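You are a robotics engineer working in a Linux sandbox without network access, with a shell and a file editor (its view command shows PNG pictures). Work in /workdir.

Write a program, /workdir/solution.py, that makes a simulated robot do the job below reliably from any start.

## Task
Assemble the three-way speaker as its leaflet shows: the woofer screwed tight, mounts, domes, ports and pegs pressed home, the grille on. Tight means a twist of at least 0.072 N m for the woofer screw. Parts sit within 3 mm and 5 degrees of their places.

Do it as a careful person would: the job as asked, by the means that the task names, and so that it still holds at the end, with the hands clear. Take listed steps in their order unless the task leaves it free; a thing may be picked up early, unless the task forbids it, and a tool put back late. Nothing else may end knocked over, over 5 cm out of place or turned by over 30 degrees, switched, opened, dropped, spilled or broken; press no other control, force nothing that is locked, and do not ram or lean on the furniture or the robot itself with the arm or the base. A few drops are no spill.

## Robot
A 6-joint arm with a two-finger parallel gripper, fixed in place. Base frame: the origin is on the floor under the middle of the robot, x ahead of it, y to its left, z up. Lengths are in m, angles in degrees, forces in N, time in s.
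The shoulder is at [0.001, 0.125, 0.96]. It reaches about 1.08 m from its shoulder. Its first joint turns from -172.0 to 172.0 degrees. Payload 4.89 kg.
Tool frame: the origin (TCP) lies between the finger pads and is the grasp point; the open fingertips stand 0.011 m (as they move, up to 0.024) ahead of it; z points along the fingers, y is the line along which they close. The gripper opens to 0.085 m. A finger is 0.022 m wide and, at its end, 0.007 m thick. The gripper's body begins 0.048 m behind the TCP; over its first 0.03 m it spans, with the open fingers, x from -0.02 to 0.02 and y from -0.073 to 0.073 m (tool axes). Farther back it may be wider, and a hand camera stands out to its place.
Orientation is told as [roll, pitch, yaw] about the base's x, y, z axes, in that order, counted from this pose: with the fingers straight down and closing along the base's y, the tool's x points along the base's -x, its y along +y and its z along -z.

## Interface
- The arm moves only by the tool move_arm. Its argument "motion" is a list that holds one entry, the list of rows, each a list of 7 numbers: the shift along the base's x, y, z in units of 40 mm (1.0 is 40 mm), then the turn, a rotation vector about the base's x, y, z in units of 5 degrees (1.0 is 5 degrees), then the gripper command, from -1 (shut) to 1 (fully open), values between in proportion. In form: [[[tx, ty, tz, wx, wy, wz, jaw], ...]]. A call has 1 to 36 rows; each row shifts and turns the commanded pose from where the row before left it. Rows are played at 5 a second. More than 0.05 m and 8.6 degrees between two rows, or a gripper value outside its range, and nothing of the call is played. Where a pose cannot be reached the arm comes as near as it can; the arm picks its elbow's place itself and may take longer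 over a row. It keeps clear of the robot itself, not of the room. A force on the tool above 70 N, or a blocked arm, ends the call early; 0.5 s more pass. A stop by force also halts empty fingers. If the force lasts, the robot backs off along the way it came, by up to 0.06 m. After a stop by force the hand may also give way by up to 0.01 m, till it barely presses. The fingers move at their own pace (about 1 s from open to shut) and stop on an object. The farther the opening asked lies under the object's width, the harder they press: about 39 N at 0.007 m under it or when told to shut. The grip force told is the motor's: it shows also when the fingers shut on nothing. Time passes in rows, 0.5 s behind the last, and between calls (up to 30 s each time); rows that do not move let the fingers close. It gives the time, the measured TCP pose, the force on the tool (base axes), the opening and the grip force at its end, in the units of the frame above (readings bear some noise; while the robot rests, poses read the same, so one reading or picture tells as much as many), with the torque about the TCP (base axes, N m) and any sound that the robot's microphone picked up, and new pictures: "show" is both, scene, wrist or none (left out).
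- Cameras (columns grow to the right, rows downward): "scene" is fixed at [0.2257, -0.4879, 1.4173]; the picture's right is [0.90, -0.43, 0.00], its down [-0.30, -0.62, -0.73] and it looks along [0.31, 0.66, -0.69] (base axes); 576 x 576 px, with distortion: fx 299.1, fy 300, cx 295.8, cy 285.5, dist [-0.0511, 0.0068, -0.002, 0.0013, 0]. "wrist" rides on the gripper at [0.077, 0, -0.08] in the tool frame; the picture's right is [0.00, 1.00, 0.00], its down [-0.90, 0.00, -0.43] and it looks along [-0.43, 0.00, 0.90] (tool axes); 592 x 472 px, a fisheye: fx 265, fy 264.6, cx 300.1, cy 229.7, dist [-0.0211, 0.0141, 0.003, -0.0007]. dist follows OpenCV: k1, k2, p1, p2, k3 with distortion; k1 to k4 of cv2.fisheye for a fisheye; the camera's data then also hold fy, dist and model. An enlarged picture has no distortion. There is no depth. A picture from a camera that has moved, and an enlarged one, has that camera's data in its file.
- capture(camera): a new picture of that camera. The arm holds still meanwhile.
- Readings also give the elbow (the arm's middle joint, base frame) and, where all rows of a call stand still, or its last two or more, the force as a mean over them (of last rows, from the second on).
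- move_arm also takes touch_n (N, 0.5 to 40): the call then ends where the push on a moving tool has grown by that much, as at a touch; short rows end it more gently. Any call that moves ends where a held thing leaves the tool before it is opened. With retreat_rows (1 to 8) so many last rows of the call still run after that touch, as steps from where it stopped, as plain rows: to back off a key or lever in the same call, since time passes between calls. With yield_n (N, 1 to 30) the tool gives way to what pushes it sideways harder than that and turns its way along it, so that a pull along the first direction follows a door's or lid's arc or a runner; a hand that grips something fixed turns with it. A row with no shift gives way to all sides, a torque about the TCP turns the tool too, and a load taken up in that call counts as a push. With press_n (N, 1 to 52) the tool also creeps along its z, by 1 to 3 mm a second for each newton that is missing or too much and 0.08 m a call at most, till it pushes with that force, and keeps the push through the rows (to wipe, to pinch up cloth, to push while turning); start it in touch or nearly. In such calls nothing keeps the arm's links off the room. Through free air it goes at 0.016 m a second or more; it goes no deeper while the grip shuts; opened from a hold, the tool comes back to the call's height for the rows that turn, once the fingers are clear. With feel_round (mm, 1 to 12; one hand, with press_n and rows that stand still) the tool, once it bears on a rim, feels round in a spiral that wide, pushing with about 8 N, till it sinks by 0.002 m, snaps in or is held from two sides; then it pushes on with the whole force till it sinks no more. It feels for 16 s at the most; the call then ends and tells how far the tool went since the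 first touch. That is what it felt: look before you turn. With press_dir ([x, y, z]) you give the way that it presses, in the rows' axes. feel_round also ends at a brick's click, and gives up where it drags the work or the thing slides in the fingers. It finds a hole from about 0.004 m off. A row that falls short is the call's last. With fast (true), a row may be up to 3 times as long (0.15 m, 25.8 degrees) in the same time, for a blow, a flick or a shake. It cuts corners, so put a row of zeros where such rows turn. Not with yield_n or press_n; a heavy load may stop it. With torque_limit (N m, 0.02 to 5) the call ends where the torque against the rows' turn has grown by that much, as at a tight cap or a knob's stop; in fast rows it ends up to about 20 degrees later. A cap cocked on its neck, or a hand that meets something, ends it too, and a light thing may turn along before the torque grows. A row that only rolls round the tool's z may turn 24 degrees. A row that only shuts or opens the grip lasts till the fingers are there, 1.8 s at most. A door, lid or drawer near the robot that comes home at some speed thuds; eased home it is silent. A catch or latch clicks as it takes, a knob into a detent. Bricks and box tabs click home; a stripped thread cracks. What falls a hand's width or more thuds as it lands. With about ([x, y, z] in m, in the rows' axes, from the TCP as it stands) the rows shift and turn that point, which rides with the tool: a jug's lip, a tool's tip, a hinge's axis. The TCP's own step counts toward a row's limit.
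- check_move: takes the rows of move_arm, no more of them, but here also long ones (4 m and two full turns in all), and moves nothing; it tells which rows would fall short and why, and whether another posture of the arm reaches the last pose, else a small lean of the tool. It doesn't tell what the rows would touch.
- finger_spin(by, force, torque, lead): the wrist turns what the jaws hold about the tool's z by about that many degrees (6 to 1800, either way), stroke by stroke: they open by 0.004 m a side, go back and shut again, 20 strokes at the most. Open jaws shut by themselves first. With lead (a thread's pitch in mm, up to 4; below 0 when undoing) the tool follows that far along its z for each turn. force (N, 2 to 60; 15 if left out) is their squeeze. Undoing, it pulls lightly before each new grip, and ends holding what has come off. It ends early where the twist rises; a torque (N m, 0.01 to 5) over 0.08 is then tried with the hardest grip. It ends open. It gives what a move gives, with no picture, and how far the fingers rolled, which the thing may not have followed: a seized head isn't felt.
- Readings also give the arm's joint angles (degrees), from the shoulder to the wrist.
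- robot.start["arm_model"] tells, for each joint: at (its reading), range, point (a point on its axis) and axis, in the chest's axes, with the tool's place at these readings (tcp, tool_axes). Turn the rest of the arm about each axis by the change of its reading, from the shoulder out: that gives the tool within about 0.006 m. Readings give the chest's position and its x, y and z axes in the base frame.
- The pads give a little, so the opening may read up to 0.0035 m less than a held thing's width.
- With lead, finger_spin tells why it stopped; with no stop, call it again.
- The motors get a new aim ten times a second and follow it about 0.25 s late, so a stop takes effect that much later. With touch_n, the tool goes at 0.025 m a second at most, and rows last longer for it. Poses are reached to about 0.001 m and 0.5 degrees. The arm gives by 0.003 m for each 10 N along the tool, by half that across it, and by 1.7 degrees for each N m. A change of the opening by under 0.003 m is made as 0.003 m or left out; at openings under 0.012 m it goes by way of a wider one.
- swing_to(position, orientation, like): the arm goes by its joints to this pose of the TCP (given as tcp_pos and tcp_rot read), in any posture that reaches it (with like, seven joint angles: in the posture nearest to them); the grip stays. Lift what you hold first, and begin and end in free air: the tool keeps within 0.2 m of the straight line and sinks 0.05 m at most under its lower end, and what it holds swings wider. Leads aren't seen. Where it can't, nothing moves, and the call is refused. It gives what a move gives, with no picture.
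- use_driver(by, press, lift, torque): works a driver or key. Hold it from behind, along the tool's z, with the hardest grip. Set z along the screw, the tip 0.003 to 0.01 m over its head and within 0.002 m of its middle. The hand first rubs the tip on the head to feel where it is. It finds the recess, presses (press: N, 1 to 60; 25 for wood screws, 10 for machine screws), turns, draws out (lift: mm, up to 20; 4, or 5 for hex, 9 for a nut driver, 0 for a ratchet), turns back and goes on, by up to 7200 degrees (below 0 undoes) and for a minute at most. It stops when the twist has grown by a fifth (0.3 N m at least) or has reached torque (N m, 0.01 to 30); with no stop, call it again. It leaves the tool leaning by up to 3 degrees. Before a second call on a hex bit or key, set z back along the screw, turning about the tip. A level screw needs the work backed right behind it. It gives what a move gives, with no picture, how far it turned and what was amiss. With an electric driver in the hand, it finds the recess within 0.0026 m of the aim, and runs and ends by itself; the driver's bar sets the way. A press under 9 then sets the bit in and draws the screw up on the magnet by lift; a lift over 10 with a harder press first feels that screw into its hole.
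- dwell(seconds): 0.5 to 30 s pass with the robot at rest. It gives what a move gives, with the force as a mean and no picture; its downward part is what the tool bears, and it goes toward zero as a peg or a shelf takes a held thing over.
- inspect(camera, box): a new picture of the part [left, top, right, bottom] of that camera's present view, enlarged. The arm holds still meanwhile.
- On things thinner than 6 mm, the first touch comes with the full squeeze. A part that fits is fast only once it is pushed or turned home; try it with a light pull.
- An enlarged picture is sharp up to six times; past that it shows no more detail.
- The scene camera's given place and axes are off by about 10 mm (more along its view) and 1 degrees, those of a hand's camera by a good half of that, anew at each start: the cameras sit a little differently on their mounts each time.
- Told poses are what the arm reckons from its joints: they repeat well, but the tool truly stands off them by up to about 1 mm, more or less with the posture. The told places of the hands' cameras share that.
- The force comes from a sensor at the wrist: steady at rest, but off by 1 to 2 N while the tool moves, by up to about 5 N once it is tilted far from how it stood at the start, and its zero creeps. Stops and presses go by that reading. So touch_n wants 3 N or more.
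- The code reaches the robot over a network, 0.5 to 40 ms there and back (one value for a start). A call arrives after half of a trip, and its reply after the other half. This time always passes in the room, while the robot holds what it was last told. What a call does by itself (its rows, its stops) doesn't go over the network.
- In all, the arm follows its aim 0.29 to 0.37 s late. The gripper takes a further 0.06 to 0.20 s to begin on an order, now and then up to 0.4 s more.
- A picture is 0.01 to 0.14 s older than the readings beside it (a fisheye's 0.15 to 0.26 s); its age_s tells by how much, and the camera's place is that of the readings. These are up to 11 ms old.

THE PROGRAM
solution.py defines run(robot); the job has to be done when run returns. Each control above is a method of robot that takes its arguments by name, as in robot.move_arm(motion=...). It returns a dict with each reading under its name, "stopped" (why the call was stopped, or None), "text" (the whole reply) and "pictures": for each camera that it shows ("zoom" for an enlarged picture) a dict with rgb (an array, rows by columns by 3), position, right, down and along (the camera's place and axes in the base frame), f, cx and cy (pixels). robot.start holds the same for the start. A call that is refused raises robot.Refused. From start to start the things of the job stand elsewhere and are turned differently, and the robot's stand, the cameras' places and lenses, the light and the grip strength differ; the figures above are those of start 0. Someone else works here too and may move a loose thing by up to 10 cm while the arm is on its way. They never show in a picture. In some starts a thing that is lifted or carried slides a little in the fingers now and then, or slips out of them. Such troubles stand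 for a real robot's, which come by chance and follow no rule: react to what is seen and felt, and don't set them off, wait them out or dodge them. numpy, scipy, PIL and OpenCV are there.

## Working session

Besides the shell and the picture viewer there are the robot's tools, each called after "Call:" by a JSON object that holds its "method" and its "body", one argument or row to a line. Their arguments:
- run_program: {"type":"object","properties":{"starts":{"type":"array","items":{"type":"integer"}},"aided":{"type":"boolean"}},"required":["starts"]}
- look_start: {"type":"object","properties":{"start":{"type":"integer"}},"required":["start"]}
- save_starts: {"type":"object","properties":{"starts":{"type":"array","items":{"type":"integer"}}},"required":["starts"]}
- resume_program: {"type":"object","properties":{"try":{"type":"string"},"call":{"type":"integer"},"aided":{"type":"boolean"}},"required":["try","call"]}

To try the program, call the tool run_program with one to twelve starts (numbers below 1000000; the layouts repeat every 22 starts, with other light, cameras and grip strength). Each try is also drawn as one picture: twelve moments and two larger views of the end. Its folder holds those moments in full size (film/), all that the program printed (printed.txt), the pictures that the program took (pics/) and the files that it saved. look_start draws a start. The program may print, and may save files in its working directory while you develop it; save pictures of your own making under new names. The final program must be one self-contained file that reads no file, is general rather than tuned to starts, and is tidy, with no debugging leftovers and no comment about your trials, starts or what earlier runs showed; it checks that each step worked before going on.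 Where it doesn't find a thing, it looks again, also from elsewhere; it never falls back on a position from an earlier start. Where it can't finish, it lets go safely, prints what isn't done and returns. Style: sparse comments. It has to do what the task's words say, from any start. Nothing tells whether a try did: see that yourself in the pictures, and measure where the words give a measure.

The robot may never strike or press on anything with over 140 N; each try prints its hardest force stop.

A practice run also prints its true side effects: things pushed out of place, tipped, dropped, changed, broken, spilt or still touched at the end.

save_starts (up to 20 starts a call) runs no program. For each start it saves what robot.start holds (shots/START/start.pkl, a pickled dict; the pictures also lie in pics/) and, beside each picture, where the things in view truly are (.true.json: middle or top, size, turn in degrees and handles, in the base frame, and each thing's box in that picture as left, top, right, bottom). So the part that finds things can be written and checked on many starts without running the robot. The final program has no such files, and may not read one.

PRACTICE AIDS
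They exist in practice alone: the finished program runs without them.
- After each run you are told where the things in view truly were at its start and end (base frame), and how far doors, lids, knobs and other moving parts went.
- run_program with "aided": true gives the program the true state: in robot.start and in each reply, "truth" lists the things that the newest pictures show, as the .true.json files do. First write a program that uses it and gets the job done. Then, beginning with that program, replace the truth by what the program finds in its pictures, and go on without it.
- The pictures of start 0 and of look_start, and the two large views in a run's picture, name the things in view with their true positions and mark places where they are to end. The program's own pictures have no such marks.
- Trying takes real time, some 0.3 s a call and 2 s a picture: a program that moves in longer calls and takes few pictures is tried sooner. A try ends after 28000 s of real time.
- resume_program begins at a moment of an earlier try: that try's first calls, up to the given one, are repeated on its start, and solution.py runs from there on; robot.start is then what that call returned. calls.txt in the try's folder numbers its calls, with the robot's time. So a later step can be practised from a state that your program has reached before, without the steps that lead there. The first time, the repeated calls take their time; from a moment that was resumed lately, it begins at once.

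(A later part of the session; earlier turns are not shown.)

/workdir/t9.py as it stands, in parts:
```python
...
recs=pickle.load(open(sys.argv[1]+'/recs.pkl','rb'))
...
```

```bash
cd /workdir; cat src/a_base.py src/b_arm.py
```

```text
import math

import cv2
import numpy as np
from scipy import ndimage
from scipy.optimize import least_squares
from scipy.spatial.transform import Rotation

UP = np.array([0.0, 0.0, 1.0])
FINGERS_DOWN = np.diag([-1.0, 1.0, -1.0])
MAX_OPENING = 0.085


# ---------------------------------------------------------------- geometry

def vec(*values):
    return np.array(values, float)


def unit(v):
    return v / max(np.linalg.norm(v), 1e-12)


def norm(v):
    return float(np.linalg.norm(v))


def turn(rotvec):
    return Rotation.from_rotvec(rotvec).as_matrix()


def rotvec_of(matrix):
    return Rotation.from_matrix(matrix).as_rotvec()


def heading(angle):
    return vec(math.cos(angle), math.sin(angle), 0)


def azimuth(v):
    return math.atan2(v[1], v[0])


def wrap(angle, period=2 * math.pi):
    return (angle + period / 2) % period - period / 2


def angle_between(a, b):
    return math.acos(np.clip(unit(a) @ unit(b), -1, 1))


def align(a, b):
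    """The smallest rotation that takes direction a to direction b."""
    return turn(unit(np.cross(a, b)) * angle_between(a, b))


def pose(rotation=np.eye(3), position=(0, 0, 0)):
    T = np.eye(4)
    T[:3, :3], T[:3, 3] = rotation, position
    return T


def flat_pose(x, y, z, yaw):
    return pose(turn(UP * yaw), (x, y, z))


def inverse(T):
    return pose(T[:3, :3].T, -T[:3, :3].T @ T[:3, 3])


def apply(T, points):
    return np.asarray(points, float) @ T[:3, :3].T + T[:3, 3]


def shifted(T, offset):
    return pose(T[:3, :3], T[:3, 3] + offset)


def frame_about(axis, position):
    return pose(align(UP, axis) if axis[2] > -0.999 else FINGERS_DOWN, position)


def tool_rotation(approach, camera_side):
    z = unit(approach)
    x = unit(camera_side - z * (camera_side @ z))
    return np.column_stack([x, np.cross(z, x), z])


def between(A, B, share):
    R = turn(share * rotvec_of(B[:3, :3] @ A[:3, :3].T)) @ A[:3, :3]
    return pose(R, A[:3, 3] + share * (B[:3, 3] - A[:3, 3]))


def gap(A, B):
    return norm(B[:3, 3] - A[:3, 3]), norm(rotvec_of(B[:3, :3] @ A[:3, :3].T))


# ---------------------------------------------------------------- the arm

class Kinematics:
    LIMITS = np.radians([[-168, 168], [-93, 110], [6, 160], [-63, 270], [15, 165], [-172, 172]])

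    def __init__(self, start):
        model = start["arm_model"]
        points, axes = np.array(model["point"]), np.array(model["axis"])
        across = unit(axes[1])
        self.base = points[0] + np.array(start["chest position"])
        self.upper = norm(np.cross(points[3] - points[1], across))
        self.fore = norm(np.cross(points[4] - points[3], across))
        self.offset = (points[5] - points[0]) @ across
        self.link = abs((points[6] - points[5]) @ axes[5])
        self.hand = abs((np.array(model["tcp"]) - points[5]) @ axes[6])

    def solve(self, T):
        """Joint angles and (elbow, wrist 1, wrist 2, wrist 3) points, or None if out of reach."""
        z = T[:3, 2]
        wrist3 = T[:3, 3] - self.hand * z
        rel = wrist3 - self.base
        radius = math.hypot(rel[0], rel[1])
        if radius < 2 * self.offset:
            return None
        q1 = azimuth(rel) - math.asin(self.offset / radius)
        out, across = heading(q1), heading(q1 + math.pi / 2)
        link = unit(np.cross(z, across))
        wrist2 = wrist3 - self.link * link
        a, h = (wrist2 - self.base) @ out, wrist2[2] - self.base[2]
        bend = (a * a + h * h - self.upper ** 2 - self.fore ** 2) / (2 * self.upper * self.fore)
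        if abs(bend) > 1:
            return None
        q3 = math.acos(bend)
        q2 = math.atan2(a, h) - math.atan2(self.fore * math.sin(q3), self.upper + self.fore * bend)
        q4 = q2 + q3 + math.atan2(link[2], link @ out)
        q5 = math.acos(np.clip(z @ across, -1, 1))
        q6 = math.atan2(np.cross(T[:3, 0], link) @ z, -link @ T[:3, 0])
        joints = vec(q1, q2, q3, q4, q5, q6)
        if np.any(joints < self.LIMITS[:, 0]) or np.any(joints > self.LIMITS[:, 1]):
            return None
        elbow = self.base + self.upper * (out * math.sin(q2) + UP * math.cos(q2))
        return joints, np.array([elbow, wrist2 - self.offset * across, wrist2, wrist3])

    def forward(self, joints):
        q1, q2, q3, q4, q5, q6 = joints
        out, across = heading(q1), heading(q1 + math.pi / 2)

        def ray(angle):
            return out * math.sin(angle) + UP * math.cos(angle)

        link = ray(q2 + q3 - q4 + math.pi / 2)
        z = np.cross(across, link) * math.sin(q5) + across * math.cos(q5)
        position = (self.base + self.upper * ray(q2) + self.fore * ray(q2 + q3) + self.offset * across
                    + self.link * link + self.hand * z)
        return pose(tool_rotation(z, turn(z * q6) @ -link), position)
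```

```bash
cd /workdir; cat src/c_vision.py
```

```text
# ---------------------------------------------------------------- pictures and outline fitting

def told_camera(picture):
    axes = np.column_stack([picture["right"], picture["down"], picture["along"]])
    return pose(Rotation.from_matrix(axes).as_matrix(), picture["position"])


def lookup(image, uv, border=0.0):
    """Bilinear samples of an image at pixel positions of any shape."""
    flat = np.nan_to_num(uv.reshape(-1, 2), nan=-9).clip(-9, 9999).astype(np.float32)
    count = len(flat)
    flat = np.pad(flat, ((0, -count % 256 if count else 256), (0, 0))).reshape(-1, 256, 2)
    values = cv2.remap(image, flat, None, cv2.INTER_LINEAR, borderValue=(border,) * 4)
    return values.reshape(-1, *image.shape[2:])[:count].reshape(uv.shape[:-1] + image.shape[2:])


class View:
    """A picture, the pose of its camera, and the part of it that is hidden."""

    def __init__(self, picture, correction=np.eye(4)):
        self.rgb = np.asarray(picture["rgb"])
        self.told = told_camera(picture)
        self.camera = self.told @ correction
        self.focal = vec(picture["f"], picture.get("fy", picture["f"]))
        self.centre = vec(picture["cx"], picture["cy"])
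        self.model, self.dist = picture.get("model"), picture.get("dist")
        self.clear = np.zeros(self.rgb.shape[:2], np.uint8)
        self.clear[3:-3, 3:-3] = 1
        self.slopes = {}

    @property
    def eye(self):
        return self.camera[:3, 3]

    def project(self, points, camera=None):
        local = apply(inverse(self.camera if camera is None else camera), points)
        depth = np.maximum(local[..., 2:], 1e-4)
        xy = local[..., :2] / depth
        if self.model == "fisheye":
            radius = np.maximum(np.linalg.norm(xy, axis=-1, keepdims=True), 1e-9)
            theta = np.arctan(radius)
            xy = xy / radius * theta * np.polyval([*self.dist[::-1], 1], theta ** 2)
        elif self.model == "radial":
            k1, k2, p1, p2, k3 = self.dist
            x, y = xy[..., 0], xy[..., 1]
            r2 = np.minimum(x * x + y * y, 4)
            gain = np.polyval([k3, k2, k1, 1], r2)
            xy = np.stack([x * gain + 2 * p1 * x * y + p2 * (r2 + 2 * x * x),
                           y * gain + p1 * (r2 + 2 * y * y) + 2 * p2 * x * y], -1)
        return np.clip(xy * self.focal + self.centre, -5000, 5000)

    def sees(self, points):
        return lookup(self.clear, self.project(points)) > 0

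    def pixel_size(self, point):
        local = apply(inverse(self.camera), point)
        return (norm(local) if self.model == "fisheye" else max(local[2], 1e-3)) / self.focal[0]

    def outline(self, points):
        return cv2.convexHull(np.round(self.project(points)).astype(np.int32))

    def slope(self, blur):
        """Derivatives along the columns and rows of brightness and two colour differences."""
        if blur not in self.slopes:
            rgb = cv2.GaussianBlur(self.rgb.astype(np.float32), (0, 0), blur)
            light = rgb.mean(2)
            scale = 260 / (light + 40)
            tones = np.dstack([130 * np.log(light + 40), (rgb[..., 0] - rgb[..., 1]) * scale,
                               (rgb[..., 2] - rgb[..., 1]) * scale * 0.6])
            self.slopes[blur] = [cv2.Scharr(tones, -1, *order, scale=blur / 32) for order in ((1, 0), (0, 1))]
        return self.slopes[blur]


class Edges:
    """The picture's edges along the normals of a model's outline."""

    def __init__(self, view, shape, T, reach, occluders=()):
        points, tangents = shape.outline(apply(inverse(T), view.eye))
        points, tangents = apply(T, points), tangents @ T[:3, :3].T
        keep = view.sees(points)
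        for other, place in occluders:
            keep[keep] = other.unhidden(apply(inverse(place), points[keep]), apply(inverse(place), view.eye))
        self.view, self.points = view, points[keep]
        self.uv = view.project(self.points)
        along = view.project(self.points + 1e-4 * tangents[keep]) - self.uv
        along /= np.linalg.norm(along, axis=1, keepdims=True) + 1e-12
        self.normals = along[:, ::-1] * vec(1, -1)
        self.step = 0.5 if reach < 12 else 1.0
        half = int(reach / self.step) + 2
        self.offsets = np.arange(-half, half + 1) * self.step
        spots = self.uv[:, None] + self.offsets[:, None] * self.normals[:, None]
        dx, dy = (lookup(d, spots) for d in view.slope(0.8 if reach < 12 else 1.2))
        nx, ny = self.normals[:, 0, None, None], self.normals[:, 1, None, None]
        self.strength = np.linalg.norm(dx * nx + dy * ny, axis=2)
        crosswise = np.linalg.norm(dy * nx - dx * ny, axis=2)
        peak = self.strength >= ndimage.maximum_filter1d(self.strength, 5, axis=1)
        peak[:, [0, -1]] = False
        clean = np.maximum(self.strength - crosswise - 1, 0) * peak * lookup(view.clear, spots)
        self.weight = clean / (clean + 4)

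    def rates(self, twists, pivot):
        """Pixels along the normals for a unit of each twist."""
        moves = twists[:, None, :3] + np.cross(twists[:, None, 3:], self.points - pivot)
        return ((self.view.project(self.points + 1e-3 * moves) - self.uv) * self.normals).sum(2).T * 1e3

    def agreement(self, shifts, width):
        table = ndimage.gaussian_filter1d(self.weight, width / self.step, axis=1, mode="constant")
        table = np.minimum(table * 2.5 * width / self.step, ndimage.maximum_filter1d(
            self.weight, int(4 * width / self.step) | 1, axis=1))
        table[:, [0, -1]] = 0
        index = np.clip((shifts - self.offsets[0]) / self.step + 0.5, 0, len(self.offsets) - 1).astype(int)
        return np.take_along_axis(table, index, 1).sum(0)

    def nearest(self, width):
        """For each outline point, the offset of the likeliest edge and its weight."""
        score = self.weight * np.exp(-0.5 * (self.offsets / width) ** 2)
        best, rows = score[:, 1:-1].argmax(1) + 1, np.arange(len(score))
        a, b, c = (self.strength[rows, best + k] for k in (-1, 0, 1))
        fraction = np.clip(0.5 * (a - c) / np.minimum(a - 2 * b + c, -1e-6), -0.5, 0.5)
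        return self.offsets[best] + fraction * self.step, self.weight[rows, best]


def freedoms(slides=(), turns=()):
    """Twists, each scaled to its expected size: slides in metres, turns in radians."""
    return np.array([np.r_[s, 0, 0, 0] for s in slides] + [np.r_[0, 0, 0, t] for t in turns], float)


def on_plane(slide, spin=0.0, rise=0.0):
    slides = [vec(slide, 0, 0), vec(0, slide, 0)] + [UP * rise] * (rise > 0)
    return freedoms(slides, [UP * spin] * (spin > 0))


def twisted(T, twist, pivot):
    R = turn(twist[3:])
    return pose(R @ T[:3, :3], R @ (T[:3, 3] - pivot) + pivot + twist[:3])


def fit(shape, T, views, twists, occluders=(), pivot=None):
    """The pose near T at which the shape's outline lies on the pictures' edges, and the share that does."""
    pivot = apply(T, shape.middle) if pivot is None else pivot
    extent = norm(np.linalg.norm(twists[:, :3], axis=1) + shape.radius * np.linalg.norm(twists[:, 3:], axis=1))
    pixel = min(view.pixel_size(pivot) for view in views)
    random = np.random.default_rng(0)
    state = np.zeros(len(twists))

    def survey(reach):
        now = twisted(T, state @ twists, pivot)
        found = [Edges(view, shape, now, reach, occluders) for view in views]
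        found = [edges for edges in found if len(edges.points)]
        return found, [edges.rates(twists, pivot + state @ twists[:, :3]) for edges in found]

    spread = 1.0
    while spread * extent / pixel > 1.2:
        reach = min(2.5 * spread * extent / pixel + 2, 150)
        found, rates = survey(reach)
        if not found:
            return T, 0.0
        guesses, scatter = np.zeros((1, len(twists))), spread
        for _ in range(3):
            guesses = np.repeat(guesses, 1200 // len(guesses), 0)
            guesses = guesses + scatter * random.normal(size=guesses.shape)
            width = max(0.16 * scatter * extent / pixel, 0.8)
            score = sum(edges.agreement(rate @ guesses.T, width) for edges, rate in zip(found, rates))
            score = score - 0.004 * score.max() * ((state + guesses) ** 2).sum(1)
            guesses, scatter = guesses[np.argsort(-score)[:20]], scatter * 0.4
        state += guesses[0]
        spread *= 0.2
    for width in (2.0, 1.5, 1.2, 1.0):
        found, rates = survey(4)
        if not found:
            return T, 0.0
        offsets, weights = (np.concatenate(x) for x in zip(*(edges.nearest(width) for edges in found)))
        rate, change = np.vstack(rates), np.zeros(len(twists))
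        for _ in range(4):
            trust = weights / (1 + ((offsets - rate @ change) / (0.6 * width)) ** 2)
            change = np.linalg.solve(rate.T @ (rate * trust[:, None]) + 4 * np.eye(len(twists)),
                                     rate.T @ (trust * offsets) - 4 * state)
        state += change
    hits = (weights > 0.2) & (np.abs(offsets - rate @ change) < max(1.2, 0.00025 / pixel))
    return twisted(T, state @ twists, pivot), hits.sum() / max(len(hits), 40)


def calibrate(views, shape, T):
    """The error of the hand camera's told pose, and the true pose of a level shape seen from several sides."""
    matches = []
    for view in views:
        seen, quality = fit(shape, T, [view], freedoms(np.eye(3) * 0.012, np.eye(3) * 0.015))
        if quality > 0.5:
            edges = Edges(view, shape, seen, 4)
            offsets, weights = edges.nearest(1.0)
            matches.append((view, apply(inverse(seen), edges.points), edges.uv + offsets[:, None] * edges.normals,
                            edges.normals * (weights * (np.abs(offsets) < 1.5))[:, None]))
    if len(matches) < 4:
        return None

    def unpack(x):
        return pose(turn(x[3:6]), x[:3]), twisted(T, np.r_[x[6:9], 0, 0, x[9]], T[:3, 3])

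    def errors(x):
        correction, place = unpack(x)
        return np.concatenate([((view.project(apply(place, points), view.told @ correction) - uv) * normals).sum(1)
                               for view, points, uv, normals in matches])

    rough = least_squares(errors, np.zeros(10), x_scale=0.001).x
    return unpack(least_squares(errors, rough, x_scale=0.001, loss="soft_l1", f_scale=0.3).x)


# ---------------------------------------------------------------- shapes (drawn in mm, used in m)

def circle(x, y, z, radius, count=None, span=(0, 2 * math.pi)):
    count = count or int(np.clip(radius * 2.2, 14, 56))
    angles = span[0] + (np.arange(count) + 0.5) / count * (span[1] - span[0])
    cos, sin, zero = np.cos(angles), np.sin(angles), np.zeros(count)
    points = np.stack([x + radius * cos, y + radius * sin, zero + z], 1)
    return points / 1000, np.stack([-sin, cos, zero], 1)


def stroke(a, b, count):
    a, b = np.array(a, float), np.array(b, float)
    shares = (np.arange(count)[:, None] + 0.5) / count
    return (a + shares * (b - a)) / 1000, np.tile(unit(b - a), (count, 1))


def rectangle(x, y, z, half_x, half_y, pitch=10):
    corners = [(x + sx * half_x, y + sy * half_y, z) for sx, sy in ((1, 1), (-1, 1), (-1, -1), (1, -1))]
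    return [stroke(a, b, max(2, int(math.dist(a, b) / pitch))) for a, b in zip(corners, corners[1:] + corners[:1])]


def joined(curves):
    return tuple(np.vstack(part) for part in zip(*curves))


def box_distance(points, centre, half):
    outside = np.abs(points - np.array(centre) / 1000) - np.array(half) / 1000
    return np.linalg.norm(np.maximum(outside, 0), axis=-1) + np.minimum(outside.max(-1), 0)


class Shape:
    middle, radius = np.zeros(3), 0.0

    def distance(self, points):
        raise NotImplementedError

    def unhidden(self, points, eye):
        rays = eye - points
        rays /= np.linalg.norm(rays, axis=1, keepdims=True)
        nearest = ((self.middle - points) * rays).sum(1)
        first = np.maximum(nearest - self.radius, 0)
        steps = first[:, None] + np.maximum(nearest + self.radius - first, 0)[:, None] * np.linspace(0, 1, 40) ** 1.5
        return self.distance(points[:, None] + steps[..., None] * rays[:, None]).min(1) > -0.00012


class Lathe(Shape):
    """A turned part, z up as it is fitted. The profile runs (radius, height) up the outside, down the inside."""
    CELL, RIM = 0.05, 4

    def __init__(self, *profile):
        self.profile = np.array(profile, float)
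        width, height = self.profile.max(0)
        self.width, self.height = 2 * width / 1000, height / 1000
        self.middle, self.radius = vec(0, 0, self.height / 2), math.hypot(width, height / 2) / 1000
        self.span = vec(width + self.RIM, height + self.RIM)
        solid = np.zeros((int((height + 2 * self.RIM) / self.CELL), int((width + self.RIM) / self.CELL)), np.uint8)
        cv2.fillPoly(solid, [np.round((self.profile + (0, self.RIM)) / self.CELL).astype(np.int32)], 1)
        outer, inner = (cv2.distanceTransform(mask, cv2.DIST_L2, 5) for mask in (1 - solid, solid))
        self.field = (outer - np.maximum(inner - 1, 0)) * np.float32(self.CELL / 1000)

    def distance(self, points):
        spot = np.stack([np.hypot(points[..., 0], points[..., 1]), points[..., 2]], -1) * 1000
        held = np.clip(spot, (0, 0.2 - self.RIM), self.span - 0.2)
        return lookup(self.field, (held + (0, self.RIM)) / self.CELL) + np.linalg.norm(spot - held, axis=-1) / 1000

    def outline(self, eye):
        curves, pitch = [], self.radius * 1000 / 22
        out, bearing = math.hypot(eye[0], eye[1]) * 1000 + 1e-6, azimuth(eye)
        for before, here, after in zip(np.roll(self.profile, 1, 0), self.profile, np.roll(self.profile, -1, 0)):
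            if here[0] == 0:
                continue
            entry, leave = unit(here - before), unit(after - here)
            if entry[0] * leave[1] - entry[1] * leave[0] > 0.6:
                curves.append(circle(0, 0, here[1], here[0], int(np.clip(5 * here[0] / pitch, 14, 72))))
            if leave[1] > 0.1:
                cosine = (here[0] + leave[0] / leave[1] * (eye[2] * 1000 - here[1])) / out
                for side in (1, -1) if abs(cosine) < 1 else ():
                    way = heading(bearing + side * math.acos(cosine))
                    count = int(math.dist(here, after) / pitch) + 1
                    curves.append(stroke(way * here[0] + UP * here[1], way * after[0] + UP * after[1], count))
        points, tangents = joined(curves)
        keep = self.unhidden(points, eye)
        return points[keep], tangents[keep]


class Board(Shape):
    """A box with its origin in the middle of its top face, and the outlines drawn on that face."""

    def __init__(self, size, curves):
        self.size = np.array(size) / 1000
        self.middle, self.radius = vec(0, 0, -self.size[2] / 2), norm(self.size) / 2
        self.curves = joined(curves + rectangle(0, 0, 0, size[0] / 2, size[1] / 2, size[0] / 28))

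    def distance(self, points):
        return box_distance(points, self.middle * 1000, self.size * 500)

    def outline(self, eye):
        return self.curves
```

```bash
cd /workdir; cat src/d_parts.py src/x_min.py dev.py solution.py
```

```text
def cup(body, flange, bore, height):
    return Lathe((0, 0), (body - 1, 0), (body, 1), (body, height - 6), (flange, height - 6), (flange, height),
                 (bore, height), (bore, 3), (0, 3))


def dome(body, flange, recess, height):
    return Lathe((0, 0), (body - 1, 0), (body, 1), (body, height - 8), (flange, height - 8), (flange, height - 1),
                 (flange - 1, height), (recess, height), (recess - 1.5, height - 1.5), (0, height - 1.5))


CORNERS = [(1, 1), (-1, 1), (-1, -1), (1, -1)]


class Woofer(Shape):
    HALF, ROUND, SEAT, FACE, HOLES = 47, 11, 43.5, 47.5, 37
    middle, radius, width, height = vec(0, 0, 0.035), 0.065, 0.093, 0.066

    def __init__(self):
        self.body = Lathe((0, 0), (30, 0), (30, 20), (37, self.SEAT), (30, self.SEAT), (10, 38), (10, 57),
                          (8.7, 61.5), (5, 65), (0, 66))
        curves = [circle(sx * self.HOLES, sy * self.HOLES, self.FACE, 2.75) for sx, sy in CORNERS]
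        curves.append(circle(0, 0, self.FACE + 0.3, 30.2))
        straight = self.HALF - self.ROUND
        for quarter in range(4):
            R = turn(UP * quarter * math.pi / 2)
            for points, tangents in (stroke((self.HALF, -straight, self.FACE), (self.HALF, straight, self.FACE), 18),
                                     circle(straight, straight, self.FACE, self.ROUND, 6, (0, math.pi / 2))):
                curves.append((points @ R.T, tangents @ R.T))
        self.curves = joined(curves)

    def distance(self, points):
        flat = np.maximum(np.abs(points[..., :2]) - (self.HALF - self.ROUND) / 1000, 0)
        across = np.linalg.norm(flat, axis=-1) - self.ROUND / 1000
        across = np.maximum(across, 0.030 - np.linalg.norm(points[..., :2], axis=-1))
        along = np.abs(points[..., 2] - (self.SEAT + self.FACE) / 2000) - (self.FACE - self.SEAT) / 2000
        frame = np.hypot(np.maximum(across, 0), np.maximum(along, 0)) + np.minimum(np.maximum(across, along), 0)
        return np.minimum(frame, self.body.distance(points))

    def outline(self, eye):
        keep = self.unhidden(self.curves[0], eye)
        return self.curves[0][keep], self.curves[1][keep]


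PEG_HOLES = [(126 * sx, 66 * sy) for sx, sy in CORNERS]
SCREW_HOLES = [(-62 + 37 * sx, 37 * sy) for sx, sy in CORNERS]
PORT_HOLES = [(68, 49), (68, -49)]
CABINET_HOLES = ([(x, y, 4.1) for x, y in PEG_HOLES] + [(x, y, 2.5) for x, y in SCREW_HOLES]
                 + [(x, y, 13.1) for x, y in PORT_HOLES] + [(-62, 0, 38.2), (24, 0, 26.1), (100, 0, 18.1)])

SHAPES = {
    "cabinet": Board((280, 160, 76), [circle(x, y, 0, r) for x, y, r in CABINET_HOLES]),
    "grille": Board((280, 160, 10), [circle(x, y, 0, 3.3) for x, y in PEG_HOLES]
                    + [side for k in range(-2, 3) for side in rectangle(0, 29.3 * k, 0, 112, 10.3)]),
    "screw block": Board((140, 36, 20), [circle(34 * k, 0, 0, 2.8) for k in (-1.5, -0.5, 0.5, 1.5)]),
    "peg block": Board((170, 36, 20), [circle(42 * k, 0, 0, 4.4) for k in (-1.5, -0.5, 0.5, 1.5)]),
    "woofer": Woofer(),
    "screw": Lathe((0, 0), (1.8, 0), (2.4, 0.6), (2.4, 16), (4.5, 16), (4.5, 18.7), (3.3, 19.9), (0, 19.9)),
    "midrange mount": cup(26, 30, 23, 40),
    "tweeter mount": cup(18, 22, 15, 30),
    "midrange dome": dome(22.5, 28, 17, 34),
    "tweeter dome": dome(14.5, 20, 12, 24),
    "port": Lathe((10, 0), (12, 0), (13, 1), (13, 45), (17.5, 45), (17.5, 53), (10, 53)),
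    "peg": Lathe((0, 0), (3.1, 0), (3.9, 0.8), (3.9, 10), (6.9, 10), (6.9, 40), (2.9, 40), (2.9, 48), (1.2, 51),
                 (0, 51)),
}
from a_base import *
exec(open('/workdir/src/b_arm.py').read())
import pickle,time
np.set_printoptions(precision=4,suppress=True,linewidth=200)
MOUNT=pose(np.array([[0,1,0],[-0.9026,0,-0.4305],[-0.4305,0,0.9026]]).T,(0.077,0,-0.0795))
class Arm:
    def __init__(s,robot):
        s.lens=robot.start['pictures'] if 'scene' in robot.start['pictures'] else pickle.load(open('/workdir/shots/1/start.pkl','rb'))['pictures']
        s.robot=robot; s.kin=Kinematics(robot.start); s.read(robot.start); s.aim=s.T.copy(); s.jaw=1.0; s.recs=[]
    def read(s,r):
        if 'tcp_pos' in r:
            s.T=pose(Rotation.from_euler('xyz',r['tcp_rot'],degrees=True).as_matrix()@FINGERS_DOWN,r['tcp_pos']); s.last=r
        return r
    def rows(s,poses):
        out=[];A=s.aim
        for B in poses:
            out.append([*((B[:3,3]-A[:3,3])/0.04),*(np.degrees(rotvec_of(B[:3,:3]@A[:3,:3].T))/5),s.jaw]);A=B
        return [[float(x) for x in r] for r in out]
    def line(s,B,step=0.045,rest=1,**kw):
        d,a=gap(s.aim,B); n=max(1,int(math.ceil(max(d/step,a/math.radians(8)))))
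        return s.play([between(s.aim,B,(i+1)/n) for i in range(n)]+[B]*rest,**kw)
    def play(s,poses,**kw):
        for i in range(0,len(poses),36):
            r=s.read(s.robot.move_arm(motion=[s.rows(poses[i:i+36])],**kw)); s.aim=poses[i:i+36][-1]
            if r['stopped']:
                s.aim=s.T.copy(); break
        return r
    def joint(s,B,rest=2):
        qa,qb=s.kin.solve(s.aim)[0],s.kin.solve(B)[0]
        n=1
        while True:
            P=[s.kin.forward(qa+(qb-qa)*(i+1)/n) for i in range(n)]
            g=np.array([gap(a,b) for a,b in zip([s.aim]+P,P)])
            if g[:,0].max()<0.048 and g[:,1].max()<math.radians(8.4): break
            n+=1
        return s.play(P+[B]*rest)
    def go(s,B,z=1.03,rest=2):
        A=s.aim
        def up(T):
            for zz in np.arange(max(z,T[2,3]),T[2,3]-1e-6,-0.01):
                U=shifted(T,UP*(zz-T[2,3]))
                if s.kin.solve(U): return U
            return T
        if gap(A,up(A))[0]>1e-4: s.line(up(A),rest=0)
        s.joint(up(B),rest=rest if gap(B,up(B))[0]<1e-4 else 0)
        if gap(B,up(B))[0]>1e-4: s.line(B,rest=rest)
    def grip(s,w,**kw):
        s.jaw=max(-1,min(1,w/0.085*2-1)); return s.play([s.aim],**kw)
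    def keep(s,r,tag):
        p=dict(list(r['pictures'].values())[0]); p.update(tag=tag,T=s.T.copy(),aim=s.aim.copy(),truth=r.get('truth'),width=s.last['grip_width'],joints=s.last['joint angles'])
        s.recs.append(p); return p
    def wide(s,tag=''):
        return s.keep(s.robot.capture(camera='wrist'),tag)
    def zoom(s,point,radius,tag=''):
        C=s.T@MOUNT; w=s.lens['wrist']
        c=apply(inverse(C),point); rr=radius/c[2]; x,y=c[0]/c[2],c[1]/c[2]
        pts=np.array([[x-rr,y],[x+rr,y],[x,y-rr],[x,y+rr]])
        uv=cv2.fisheye.distortPoints(pts[None],np.array([[w['f'],0,w['cx']],[0,w['fy'],w['cy']],[0,0,1]]),np.array(w['dist']))[0]
        box=[max(0,uv[:,0].min()),max(0,uv[:,1].min()),min(591,uv[:,0].max()),min(471,uv[:,1].max())]
        return s.keep(s.robot.inspect(camera='wrist',box=[int(round(b)) for b in box]),tag)
    def scene(s,point,radius,tag=''):
        w=s.lens['scene']; c=np.array([w['right'],w['down'],w['along']])@(np.array(point)-w['position'])
        uv=cv2.projectPoints(c[None],np.zeros(3),np.zeros(3),np.array([[w['f'],0,w['cx']],[0,w['fy'],w['cy']],[0,0,1]]),np.array(w['dist']))[0].ravel()
        rr=max(20,radius/c[2]*w['f'])
        return s.keep(s.robot.inspect(camera='scene',box=[int(np.clip(v,0,575)) for v in(uv[0]-rr,uv[1]-rr,uv[0]+rr,uv[1]+rr)]),tag)
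    def save(s):
        pickle.dump(s.recs,open('recs.pkl','wb'))
def view_pose(point,dist,az,tilt,roll=0):
    "camera looks at point from dist; az = horizontal direction of the look; tilt from straight down"
    along=heading(az)*math.sin(tilt)-UP*math.cos(tilt); right=heading(az+math.pi/2)
    C=pose(np.column_stack([right,np.cross(along,right),along])@turn(UP*roll),np.array(point)-dist*along)
    M=MOUNT.copy(); M[:3,:3]=Rotation.from_matrix(M[:3,:3]).as_matrix()
    return C@inverse(M)
import sys;sys.path.insert(0,'/workdir/src')
from x_min import *
exec(open('/workdir/src/c_vision.py').read())
def draw(view,items,scale=1):
    im=cv2.resize(view.rgb[...,::-1].copy(),None,fx=scale,fy=scale,interpolation=cv2.INTER_CUBIC)
    for sh,T in items:
        P,_=sh.outline(apply(inverse(T),view.eye))
        for u in (view.project(apply(T,P))+.5)*scale-.5: cv2.circle(im,(int(u[0]*8),int(u[1]*8)),8,(255,0,255),-1,cv2.LINE_AA,3)
    return im
def tile(ims,cols,size=None,out='/workdir/v/a.png'):
    if size: ims=[cv2.resize(i,None,fx=size/max(i.shape[:2]),fy=size/max(i.shape[:2]),interpolation=cv2.INTER_AREA) for i in ims]
    H=max(i.shape[0] for i in ims);W=max(i.shape[1] for i in ims)
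    ims=[cv2.copyMakeBorder(i,0,H-i.shape[0],0,W-i.shape[1],0) for i in ims]
    while len(ims)%cols: ims.append(np.zeros_like(ims[0]))
    cv2.imwrite(out,np.vstack([np.hstack(ims[i:i+cols]) for i in range(0,len(ims),cols)]))
exec(open('/workdir/src/d_parts.py').read())
MOUNT[:3,:3]=Rotation.from_matrix(MOUNT[:3,:3]).as_matrix(); MOUNT[2,3]=-0.0794
class X(Arm):
    "experiment arm with a known calibration"
    def __init__(s,robot,E=None):
        s.bias=np.zeros(3); Arm.__init__(s,robot); s.E=pickle.load(open('/workdir/E1.pkl','rb')) if E is None else E
        s.n=0; s.look(apply(s.T,(0,0,.1)),.1); s.read(robot.start); s.aim=s.T.copy(); w=robot.start['grip_width']; s.jaw=1. if w>.084 else (-1 if robot.start['grasp_force']>10 else w/.085*2-1)
    def read(s,r):
        Arm.read(s,r)
        if 'tcp_pos' in r: s.T=shifted(s.T,s.bias)
        return r
    def look(s,point,radius,tag=''):
        v=View(s.zoom(vec(*point),radius,tag),s.E); v.tool=v.told@inverse(MOUNT)
        s.n+=1; d=(v.tool[:3,3]-s.T[:3,3])/s.n; s.bias+=d; s.T=v.tool.copy(); return v
    def show(s,v,items,name):
        cv2.imwrite(name+'.png',draw(v,items))
    def say(s,tag):
        r=s.last; print(tag,'|',(r['stopped'] or '')[:45],'| p',s.T[:3,3],'err',((s.T[:3,3]-s.aim[:3,3])*1000).round(2),'F',r['ft_force'],r.get('mean force',''),'M',r['moment'],'w',r['grip_width'],r['grasp_force'],{k:v for k,v in r.items() if k not in('stopped','time','tcp_pos','tcp_rot','ft_force','mean force','moment','grip_width','grasp_force','joint angles','elbow','chest position','chest axes','text','pictures','truth') and not k.startswith(('joints allow','stopped in'))})
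def ahead(w):
    "fingertip ahead of the TCP"
    a=np.arcsin((w/2-0.0035+0.0)/0.0572*1.0) ; return 0.024-0.0572*(1-np.cos(a))*0.013/(0.0572*(1-np.cos(np.arcsin(0.039/0.0572))))
def tilted(az,tilt,flip=False):
    "fingers point along heading az by tilt; camera on the upper side unless flip"
    z=heading(az)*math.sin(tilt)-UP*math.cos(tilt); x=heading(az)*math.cos(tilt)+UP*math.sin(tilt)
    return tool_rotation(z,-x if flip else x)
def ahead(w): return float(np.interp(w,[0,.012,.02,.04,.06,.085],[.0241,.0244,.0242,.0225,.0189,.0111]))
CAB=flat_pose(.7513,.4734,.7959,math.radians(137)+.0059)
def inhand(a,sh,held,name,rad,at,tw=None):
    v=a.look(apply(a.T@held,(0,0,at)),rad); T=a.T@held
    if tw is None: tw=freedoms([a.T[:3,0]*.001,a.T[:3,1]*.0004,a.T[:3,2]*.001],[a.T[:3,1]*.06,np.cross(a.T[:3,1],T[:3,2])*.015])
    T2,q=fit(sh,T,[v],tw); a.show(v,[(sh,T2)],name); h=inverse(a.T)@T2
    print('inhand',name,round(q,2),((h[:3,3]-held[:3,3])*1000).round(2),np.degrees(rotvec_of(h[:3,:3]@held[:3,:3].T)).round(2)); return h
def rel(A,B):
    D=inverse(A)@B; return (D[:3,3]*1000).round(2),np.degrees(rotvec_of(D[:3,:3])).round(2)
def settle(a,B,n=2):
    a.line(B,step=.01,rest=2)
    for i in range(n):
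        d=B[:3,3]-a.T[:3,3]
        if norm(d)>.0003: a.line(shifted(a.aim,d),rest=2)
def goview(a,point,d,azs=(.6,1.0,.2,1.5,-.3),tilts=(.25,.4,.55,.7),z=.92):
    for t in tilts:
        for az in azs:
            T=view_pose(point,d,az,t)
            if a.kin.solve(T): a.go(T,z=z); return T
    raise RuntimeError('no view')
def locate(a,sh,T,rad,lying=False,z=.88,d=.17):
    vs=[]; c=apply(T,sh.middle); az0=azimuth(c-vec(.06,0,0))
    for az in(az0+.5,az0-.7):
        goview(a,c,d,(az,az+.3,az-.3),(.3,.45,.6,.75),z=z); vs.append(a.look(c,rad))
    tw=freedoms([vec(.002,0,0),vec(0,.002,0),UP*.0003],[UP*.06,unit(np.cross(UP,T[:3,2]))*.01]) if lying else on_plane(.002,0,.0003)
    T,q=fit(sh,T,vs,tw); print('locate',round(q,2),T[:3,3],T[:3,2]); return T
def descend(a,held,ref,total,step,limit=25,tag=''):
    for i in range(int(round(total/step))):
        r=a.line(shifted(a.aim,-UP*step),step=.001,touch_n=limit,rest=2)
        print(tag,'tip',(((a.T@held)[:3,3]-ref)*1000).round(2),'F',r.get('mean force',r['ft_force']),(r['stopped'] or '')[:30],r.get('heard',''))
        if r['stopped']: break
def press(a,top,w,az,force=32,tag='press'):
    R=tilted(az,0); a.grip(w); G=pose(R,top+UP*(ahead(w)+.004)); a.go(G,z=.88); settle(a,G,1)
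    r=a.line(shifted(a.aim,-UP*.02),step=.002,touch_n=5); print(tag,'touch at',round((a.T[2,3]-ahead(w)-top[2])*1000,2),r['ft_force'])
    for f in(8,14,20,force):
        r=a.read(a.robot.move_arm(motion=[[[0,0,0,0,0,0,a.jaw]]*6],press_n=f)); a.aim=a.T.copy()
        print(tag,f,round((a.T[2,3]-ahead(w)-top[2])*1000,2),r['ft_force'],r['grip_width'],r['stopped'],r.get('heard',''),r['time'])

    a.line(shifted(a.aim,UP*.03))
import sys
sys.path.insert(0,'/workdir')
from dev import *
from scipy.cluster.vq import kmeans2
def matmask(rgb):
    rgb=cv2.GaussianBlur(rgb.astype('f4'),(0,0),.8)+8; a=np.log(rgb[...,1]/rgb[...,0]); b=np.log(rgb[...,1]/rgb[...,2])
    m=(a+b>.24)&(a>.09)&(b>.04)&(rgb[...,1]>40)
    if m.mean()<.01: return m*0
    return (np.hypot(a-np.median(a[m]),b-np.median(b[m]))<.08).astype('u1')
def run(robot):
    t0=time.time()
    a=Arm(robot); base=a.kin.base*vec(1,1,0); wides=[]
    for k,p in robot.start['pictures'].items():
        p=dict(p); p.update(tag='start '+k,truth=robot.start['truth']); a.recs.append(p)
    c=[t for t in robot.start['truth'] if t['name']=='three-way cabinet'][0]; C=vec(*c['centre'][:2],.796); a0=azimuth(C-base)
    def to(T):
        A=a.aim
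        if A[2,3]<1.03: a.line(shifted(A,UP*(1.03-A[2,3])),rest=0)
        a.joint(T,rest=1)
    def cam(eye,target,xaz):
        along=unit(target-eye); down=-heading(xaz); down=unit(down-along*(down@along))
        return pose(np.column_stack([np.cross(down,along),down,along]),eye)@inverse(MOUNT)
    for dx,dy,xa,h in((-.06,0,-40,.34),(-.08,-.17,-100,.32),(-.1,0,180,.42),(-.22,0,180,.32),(-.08,.17,100,.32),(-.06,0,40,.34)):
        for back in np.arange(0,.3,.02):
            T=cam(C+heading(a0)*(dx-back)+heading(a0+math.pi/2)*dy+UP*h,C,a0+math.radians(xa))
            if a.kin.solve(T): break
        else: print('no cal',xa); continue
        to(T); a.zoom(C,.17,'cal'); wides.append(a.wide('calwide'))
    g=np.arange(-.9,.9,.01); P=np.stack(np.meshgrid(C[0]+g,C[1]+g,[.72],indexing='ij'),-1).reshape(-1,3)
    votes=sum(lookup(matmask(p['rgb']),View(p).project(P))*(apply(inverse(told_camera(p)),P)[:,2]>.05) for p in wides)
    M=(votes>=2).reshape(len(g),-1).astype('u1'); M=cv2.morphologyEx(M,cv2.MORPH_OPEN,np.ones((3,3)))
    hull=cv2.convexHull(cv2.findNonZero(M)); cv2.fillConvexPoly(M,hull,1); cv2.imwrite('bench.png',M*255)
    Q=P[(M.ravel()>0)&(np.linalg.norm(P-C,axis=1)<.6)&(np.linalg.norm((P-base)[:,:2],axis=1)<1.08)]
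    cen,_=kmeans2(Q,int(len(Q)*1e-4/.05)+1,minit='++',seed=1,iter=30)
    r=np.linalg.norm((cen-base)[:,:2],axis=1); az=np.array([wrap(azimuth(x-base)-a0) for x in cen]); far=r>.8
    order=sorted(range(len(cen)),key=lambda i:(0,az[i]) if far[i] else (1,-az[i]))
    for i in order:
        h=heading(a0+az[i])
        for back in np.arange(0 if far[i] else .06,.4,.02):
            T=cam(cen[i]-h*back+UP*(.43 if far[i] else .41),cen[i],a0+az[i]+math.radians(35 if far[i] else 180))
            if a.kin.solve(T): break
        else: print('no tile',cen[i]); continue
        to(T); a.wide('survey'); a.zoom(cen[i],.18,'tile')
    a.grip(0); print('tiles',len(cen),'grip',a.last['grasp_force'],'real',round(time.time()-t0))
    pickle.dump({k:v for k,v in robot.start.items() if k!='pictures'},open('start.pkl','wb')); a.save()
```

View /workdir/start0/pics/000_scene.png

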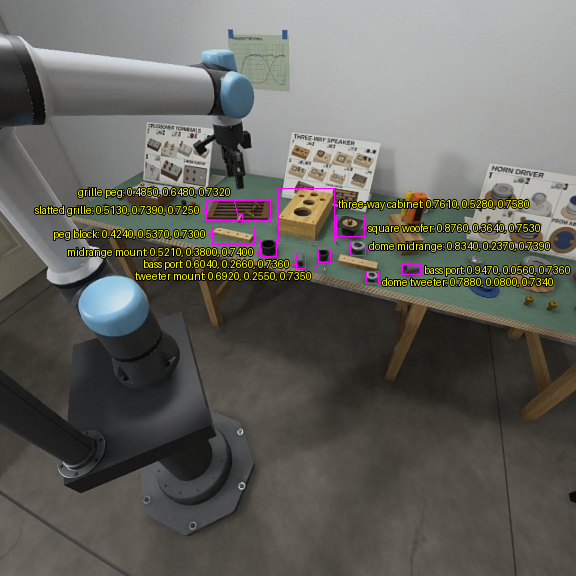

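```bash
cd /workdir; cat t9.py t11.py; python3 -c "
import pickle
t=pickle.load(open('data/1/truth.pkl','rb'))
for x in t: print(x)
r=pickle.load(open('data/1/recs.pkl','rb'))
print([x['tag'] for x in r])
print({k:(v if k not in('rgb','truth') else '') for k,v in r[0].items()})
print({k:(v if k not in('rgb','truth') else '') for k,v in r[-1].items()})
" | cut -c1-400
```

```text
from dev import *
recs=pickle.load(open(sys.argv[1]+'/recs.pkl','rb'))
ims=[p['rgb'][...,::-1] for p in recs if p['tag'] in sys.argv[2].split(',')]
tile(ims,5,320)
from dev import *
E1=pickle.load(open('E1.pkl','rb')); print('ref',E1[:3,3]*1000,np.degrees(rotvec_of(E1[:3,:3])))
for s in range(22):
    recs=pickle.load(open(f'data/{s}/recs.pkl','rb')); th=pickle.load(open(f'data/{s}/truth.pkl','rb'))
    c=[t for t in th if t['name']=='three-way cabinet'][0]; T=flat_pose(*c['centre'][:2],.796,math.radians(c['yaw']))
    t0=time.time(); E,C=calibrate([View(p) for p in recs if p['tag']=='cal'],SHAPES['cabinet'],flat_pose(T[0,3]+.012,T[1,3]-.01,.796,math.radians(c['yaw']+2)))
    q=[fit(SHAPES['cabinet'],C,[View(p,E)],on_plane(.001,.005,.001)) for p in recs if p['tag']=='cal']
    print(s,(E[:3,3]*1000).round(2),np.degrees(rotvec_of(E[:3,:3])).round(2),'cab',((C[:3,3]-T[:3,3])*1000).round(2),'q',np.round([x[1] for x in q],2),'scatter',np.round(np.std([x[0][:3,3] for x in q],0)*1000,2),round(time.time()-t0,1))
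    pickle.dump((E,C),open(f'data/{s}/cal.pkl','wb'))
{'name': 'three-way cabinet', 'centre': [0.752, 0.473, 0.758], 'size': [0.28, 0.16, 0.076], 'yaw': 137.0, 'tilt': 0, 'foot_top_z': [0.72, 0.796]}
{'name': 'square woofer', 'centre': [1.019, 0.371, 0.753], 'size': [0.093, 0.093, 0.066], 'yaw': 147.0, 'tilt': 0, 'foot_top_z': [0.72, 0.786]}
{'name': 'slatted grille', 'centre': [0.511, 0.683, 0.725], 'size': [0.28, 0.16, 0.01], 'yaw': -41.0, 'tilt': 0, 'foot_top_z': [0.72, 0.73]}
{'name': 'midrange mount', 'centre': [0.548, 0.387, 0.74], 'size': [0.06, 0.06, 0.04], 'yaw': 99.0, 'tilt': 0, 'foot_top_z': [0.72, 0.76]}
{'name': 'dome midrange', 'centre': [0.946, 0.244, 0.739], 'size': [0.056, 0.056, 0.038], 'yaw': -128.0, 'tilt': 0, 'foot_top_z': [0.72, 0.758]}
{'name': 'tweeter mount', 'centre': [0.663, 0.355, 0.735], 'size': [0.044, 0.044, 0.03], 'yaw': -49.0, 'tilt': 0, 'foot_top_z': [0.72, 0.75]}
{'name': 'dome tweeter', 'centre': [0.875, 0.086, 0.734], 'size': [0.04, 0.04, 0.028], 'yaw': -113.0, 'tilt': 0, 'foot_top_z': [0.72, 0.748]}
{'name': 'bass port', 'centre': [0.619, 0.242, 0.736], 'size': [0.035, 0.035, 0.053], 'yaw': 142.0, 'tilt': 84, 'foot_top_z': [0.715, 0.756]}
{'name': 'bass port', 'centre': [0.848, 0.285, 0.736], 'size': [0.035, 0.035, 0.053], 'yaw': 117.0, 'tilt': 84, 'foot_top_z': [0.715, 0.756]}
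{'name': 'grille peg', 'centre': [0.516, 0.679, 0.737], 'size': [0.014, 0.014, 0.051], 'yaw': -155.0, 'tilt': 90, 'foot_top_z': [0.73, 0.744]}
{'name': 'grille peg', 'centre': [0.584, 0.704, 0.737], 'size': [0.014, 0.014, 0.051], 'yaw': -146.0, 'tilt': 84, 'foot_top_z': [0.727, 0.746]}
{'name': 'grille peg', 'centre': [0.615, 0.392, 0.727], 'size': [0.014, 0.014, 0.051], 'yaw': -149.0, 'tilt': 90, 'foot_top_z': [0.72, 0.734]}
{'name': 'grille peg', 'centre': [0.651, 0.291, 0.727], 'size': [0.014, 0.014, 0.051], 'yaw': 68.0, 'tilt': 90, 'foot_top_z': [0.72, 0.734]}
{'name': 'screw block', 'centre': [0.788, 0.166, 0.73], 'size': [0.14, 0.036, 0.02], 'yaw': -45.0, 'tilt': 0, 'foot_top_z': [0.72, 0.74]}
{'name': 'leaflet', 'centre': [0.895, 0.7, 0.853], 'size': [0.42, 0.193, 0.265], 'yaw': -36.0, 'tilt': 0, 'foot_top_z': [0.72, 0.985]}
{'name': 'peg block', 'centre': [0.424, 0.537, 0.73], 'size': [0.17, 0.036, 0.02], 'yaw': -45.0, 'tilt': 0, 'foot_top_z': [0.72, 0.74]}
{'name': 'woofer screw', 'centre': [0.977, 0.188, 0.723], 'size': [0.009, 0.009, 0.02], 'yaw': -41.0, 'tilt': 81, 'foot_top_z': [0.716, 0.73]}
{'name': 'woofer screw', 'centre': [0.85, 0.202, 0.723], 'size': [0.009, 0.009, 0.02], 'yaw': -73.0, 'tilt': 81, 'foot_top_z': [0.716, 0.73]}
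{'name': 'woofer screw', 'centre': [0.935, 0.03, 0.723], 'size': [0.009, 0.009, 0.02], 'yaw': -42.0, 'tilt': 81, 'foot_top_z': [0.716, 0.73]}
{'name': 'woofer screw', 'centre': [0.745, 0.143, 0.723], 'size': [0.009, 0.009, 0.02], 'yaw': -42.0, 'tilt': 81, 'foot_top_z': [0.716, 0.73]}
{'name': 'electric cross screwdriver', 'centre': [1.026, 0.142, 0.879], 'size': [0.042, 0.042, 0.134], 'yaw': 38.0, 'tilt': 0, 'foot_top_z': [0.812, 0.946]}
{'name': 'red terminal nut', 'centre': [0.323, 0.872, 0.73], 'size': [0.024, 0.024, 0.02], 'yaw': -45.0, 'tilt': 0, 'foot_top_z': [0.72, 0.74]}
{'name': 'black terminal nut', 'centre': [0.276, 0.813, 0.73], 'size': [0.024, 0.024, 0.02], 'yaw': -45.0, 'tilt': 0, 'foot_top_z': [0.72, 0.74]}
{'name': 'black terminal nut', 'centre': [0.285, 0.91, 0.73], 'size': [0.024, 0.024, 0.02], 'yaw': -45.0, 'tilt': 0, 'foot_top_z': [0.72, 0.74]}
['start scene', 'start wrist', 'cal', 'calwide', 'cal', 'calwide', 'cal', 'calwide', 'cal', 'calwide', 'cal', 'calwide', 'cal', 'calwide', 'survey', 'tile', 'survey', 'tile', 'survey', 'tile', 'survey', 'tile', 'survey', 'tile', 'survey', 'tile', 'survey', 'tile', 'survey', 'tile', 'survey', 'tile', 'survey', 'tile', 'survey', 'tile', 'survey', 'tile']
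{'position': array([0.4052, 0.5019, 1.256 ]), 'right': array([ 0.3364, -0.9417,  0.    ]), 'down': array([-0.8762, -0.3129, -0.3666]), 'along': array([ 0.3453,  0.1233, -0.9304]), 'f': 222.2, 'cx': 295.8, 'cy': 285.5, 'fy': 222.9, 'dist': array([-0.0511,  0.0068, -0.002 ,  0.0013,  0.    ]), 'model': 'radial', 'age_s': 0.1, 'rgb': '', 'tag': 'start scene', 'truth': ''}
{'position': array([0.6861, 0.1941, 1.1301]), 'right': array([-2.910e-01,  9.567e-01,  5.000e-04]), 'down': array([0.9468, 0.288 , 0.1438]), 'along': array([ 0.1375,  0.0423, -0.9896]), 'f': 638.5, 'cx': 296.2, 'cy': 295.0, 'age_s': 0.191, 'rgb': '', 'tag': 'tile', 'T': array([[-0.91304229, -0.29187492, -0.28489086,  0.7344    ],
       [-0.27914504,  0.95645505, -0.0852748 ,  0.2091    ],
       [ 0.29737487,  0.00166637, -0.95475935,  1.0314    ],
       [ 0.        ,  0.        ,  0.        ,  1.        ]]), 'aim': array([[-9.12575939e-01, -2.96085784e-01, -2.82025465e-01,
         7.34722707e-01],
       [-2.82884941e-01,  9.55161352e-01, -8.74236912e-02,
         2.09153984e-01],
       [ 2.95264737e-01, -1.13871230e-17, -9.55415478e-01,
         1.03140463e+00],
       [ 0.00000000e+00,  0.00000000e+00,  0.00000000e+00,
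         1.00000000e+00]]), 'truth': '', 'width': 0.0851, 'joints': [7.3, 41.0, 0.0, 47.4, 71.3, 92.8, -9.3]}
```

```bash
cd /workdir; python3 t9.py data/2 tile; cp v/a.png v/b.png; python3 t9.py data/2 "start scene,start wrist,cal,calwide"
```

```text
(no output)
```

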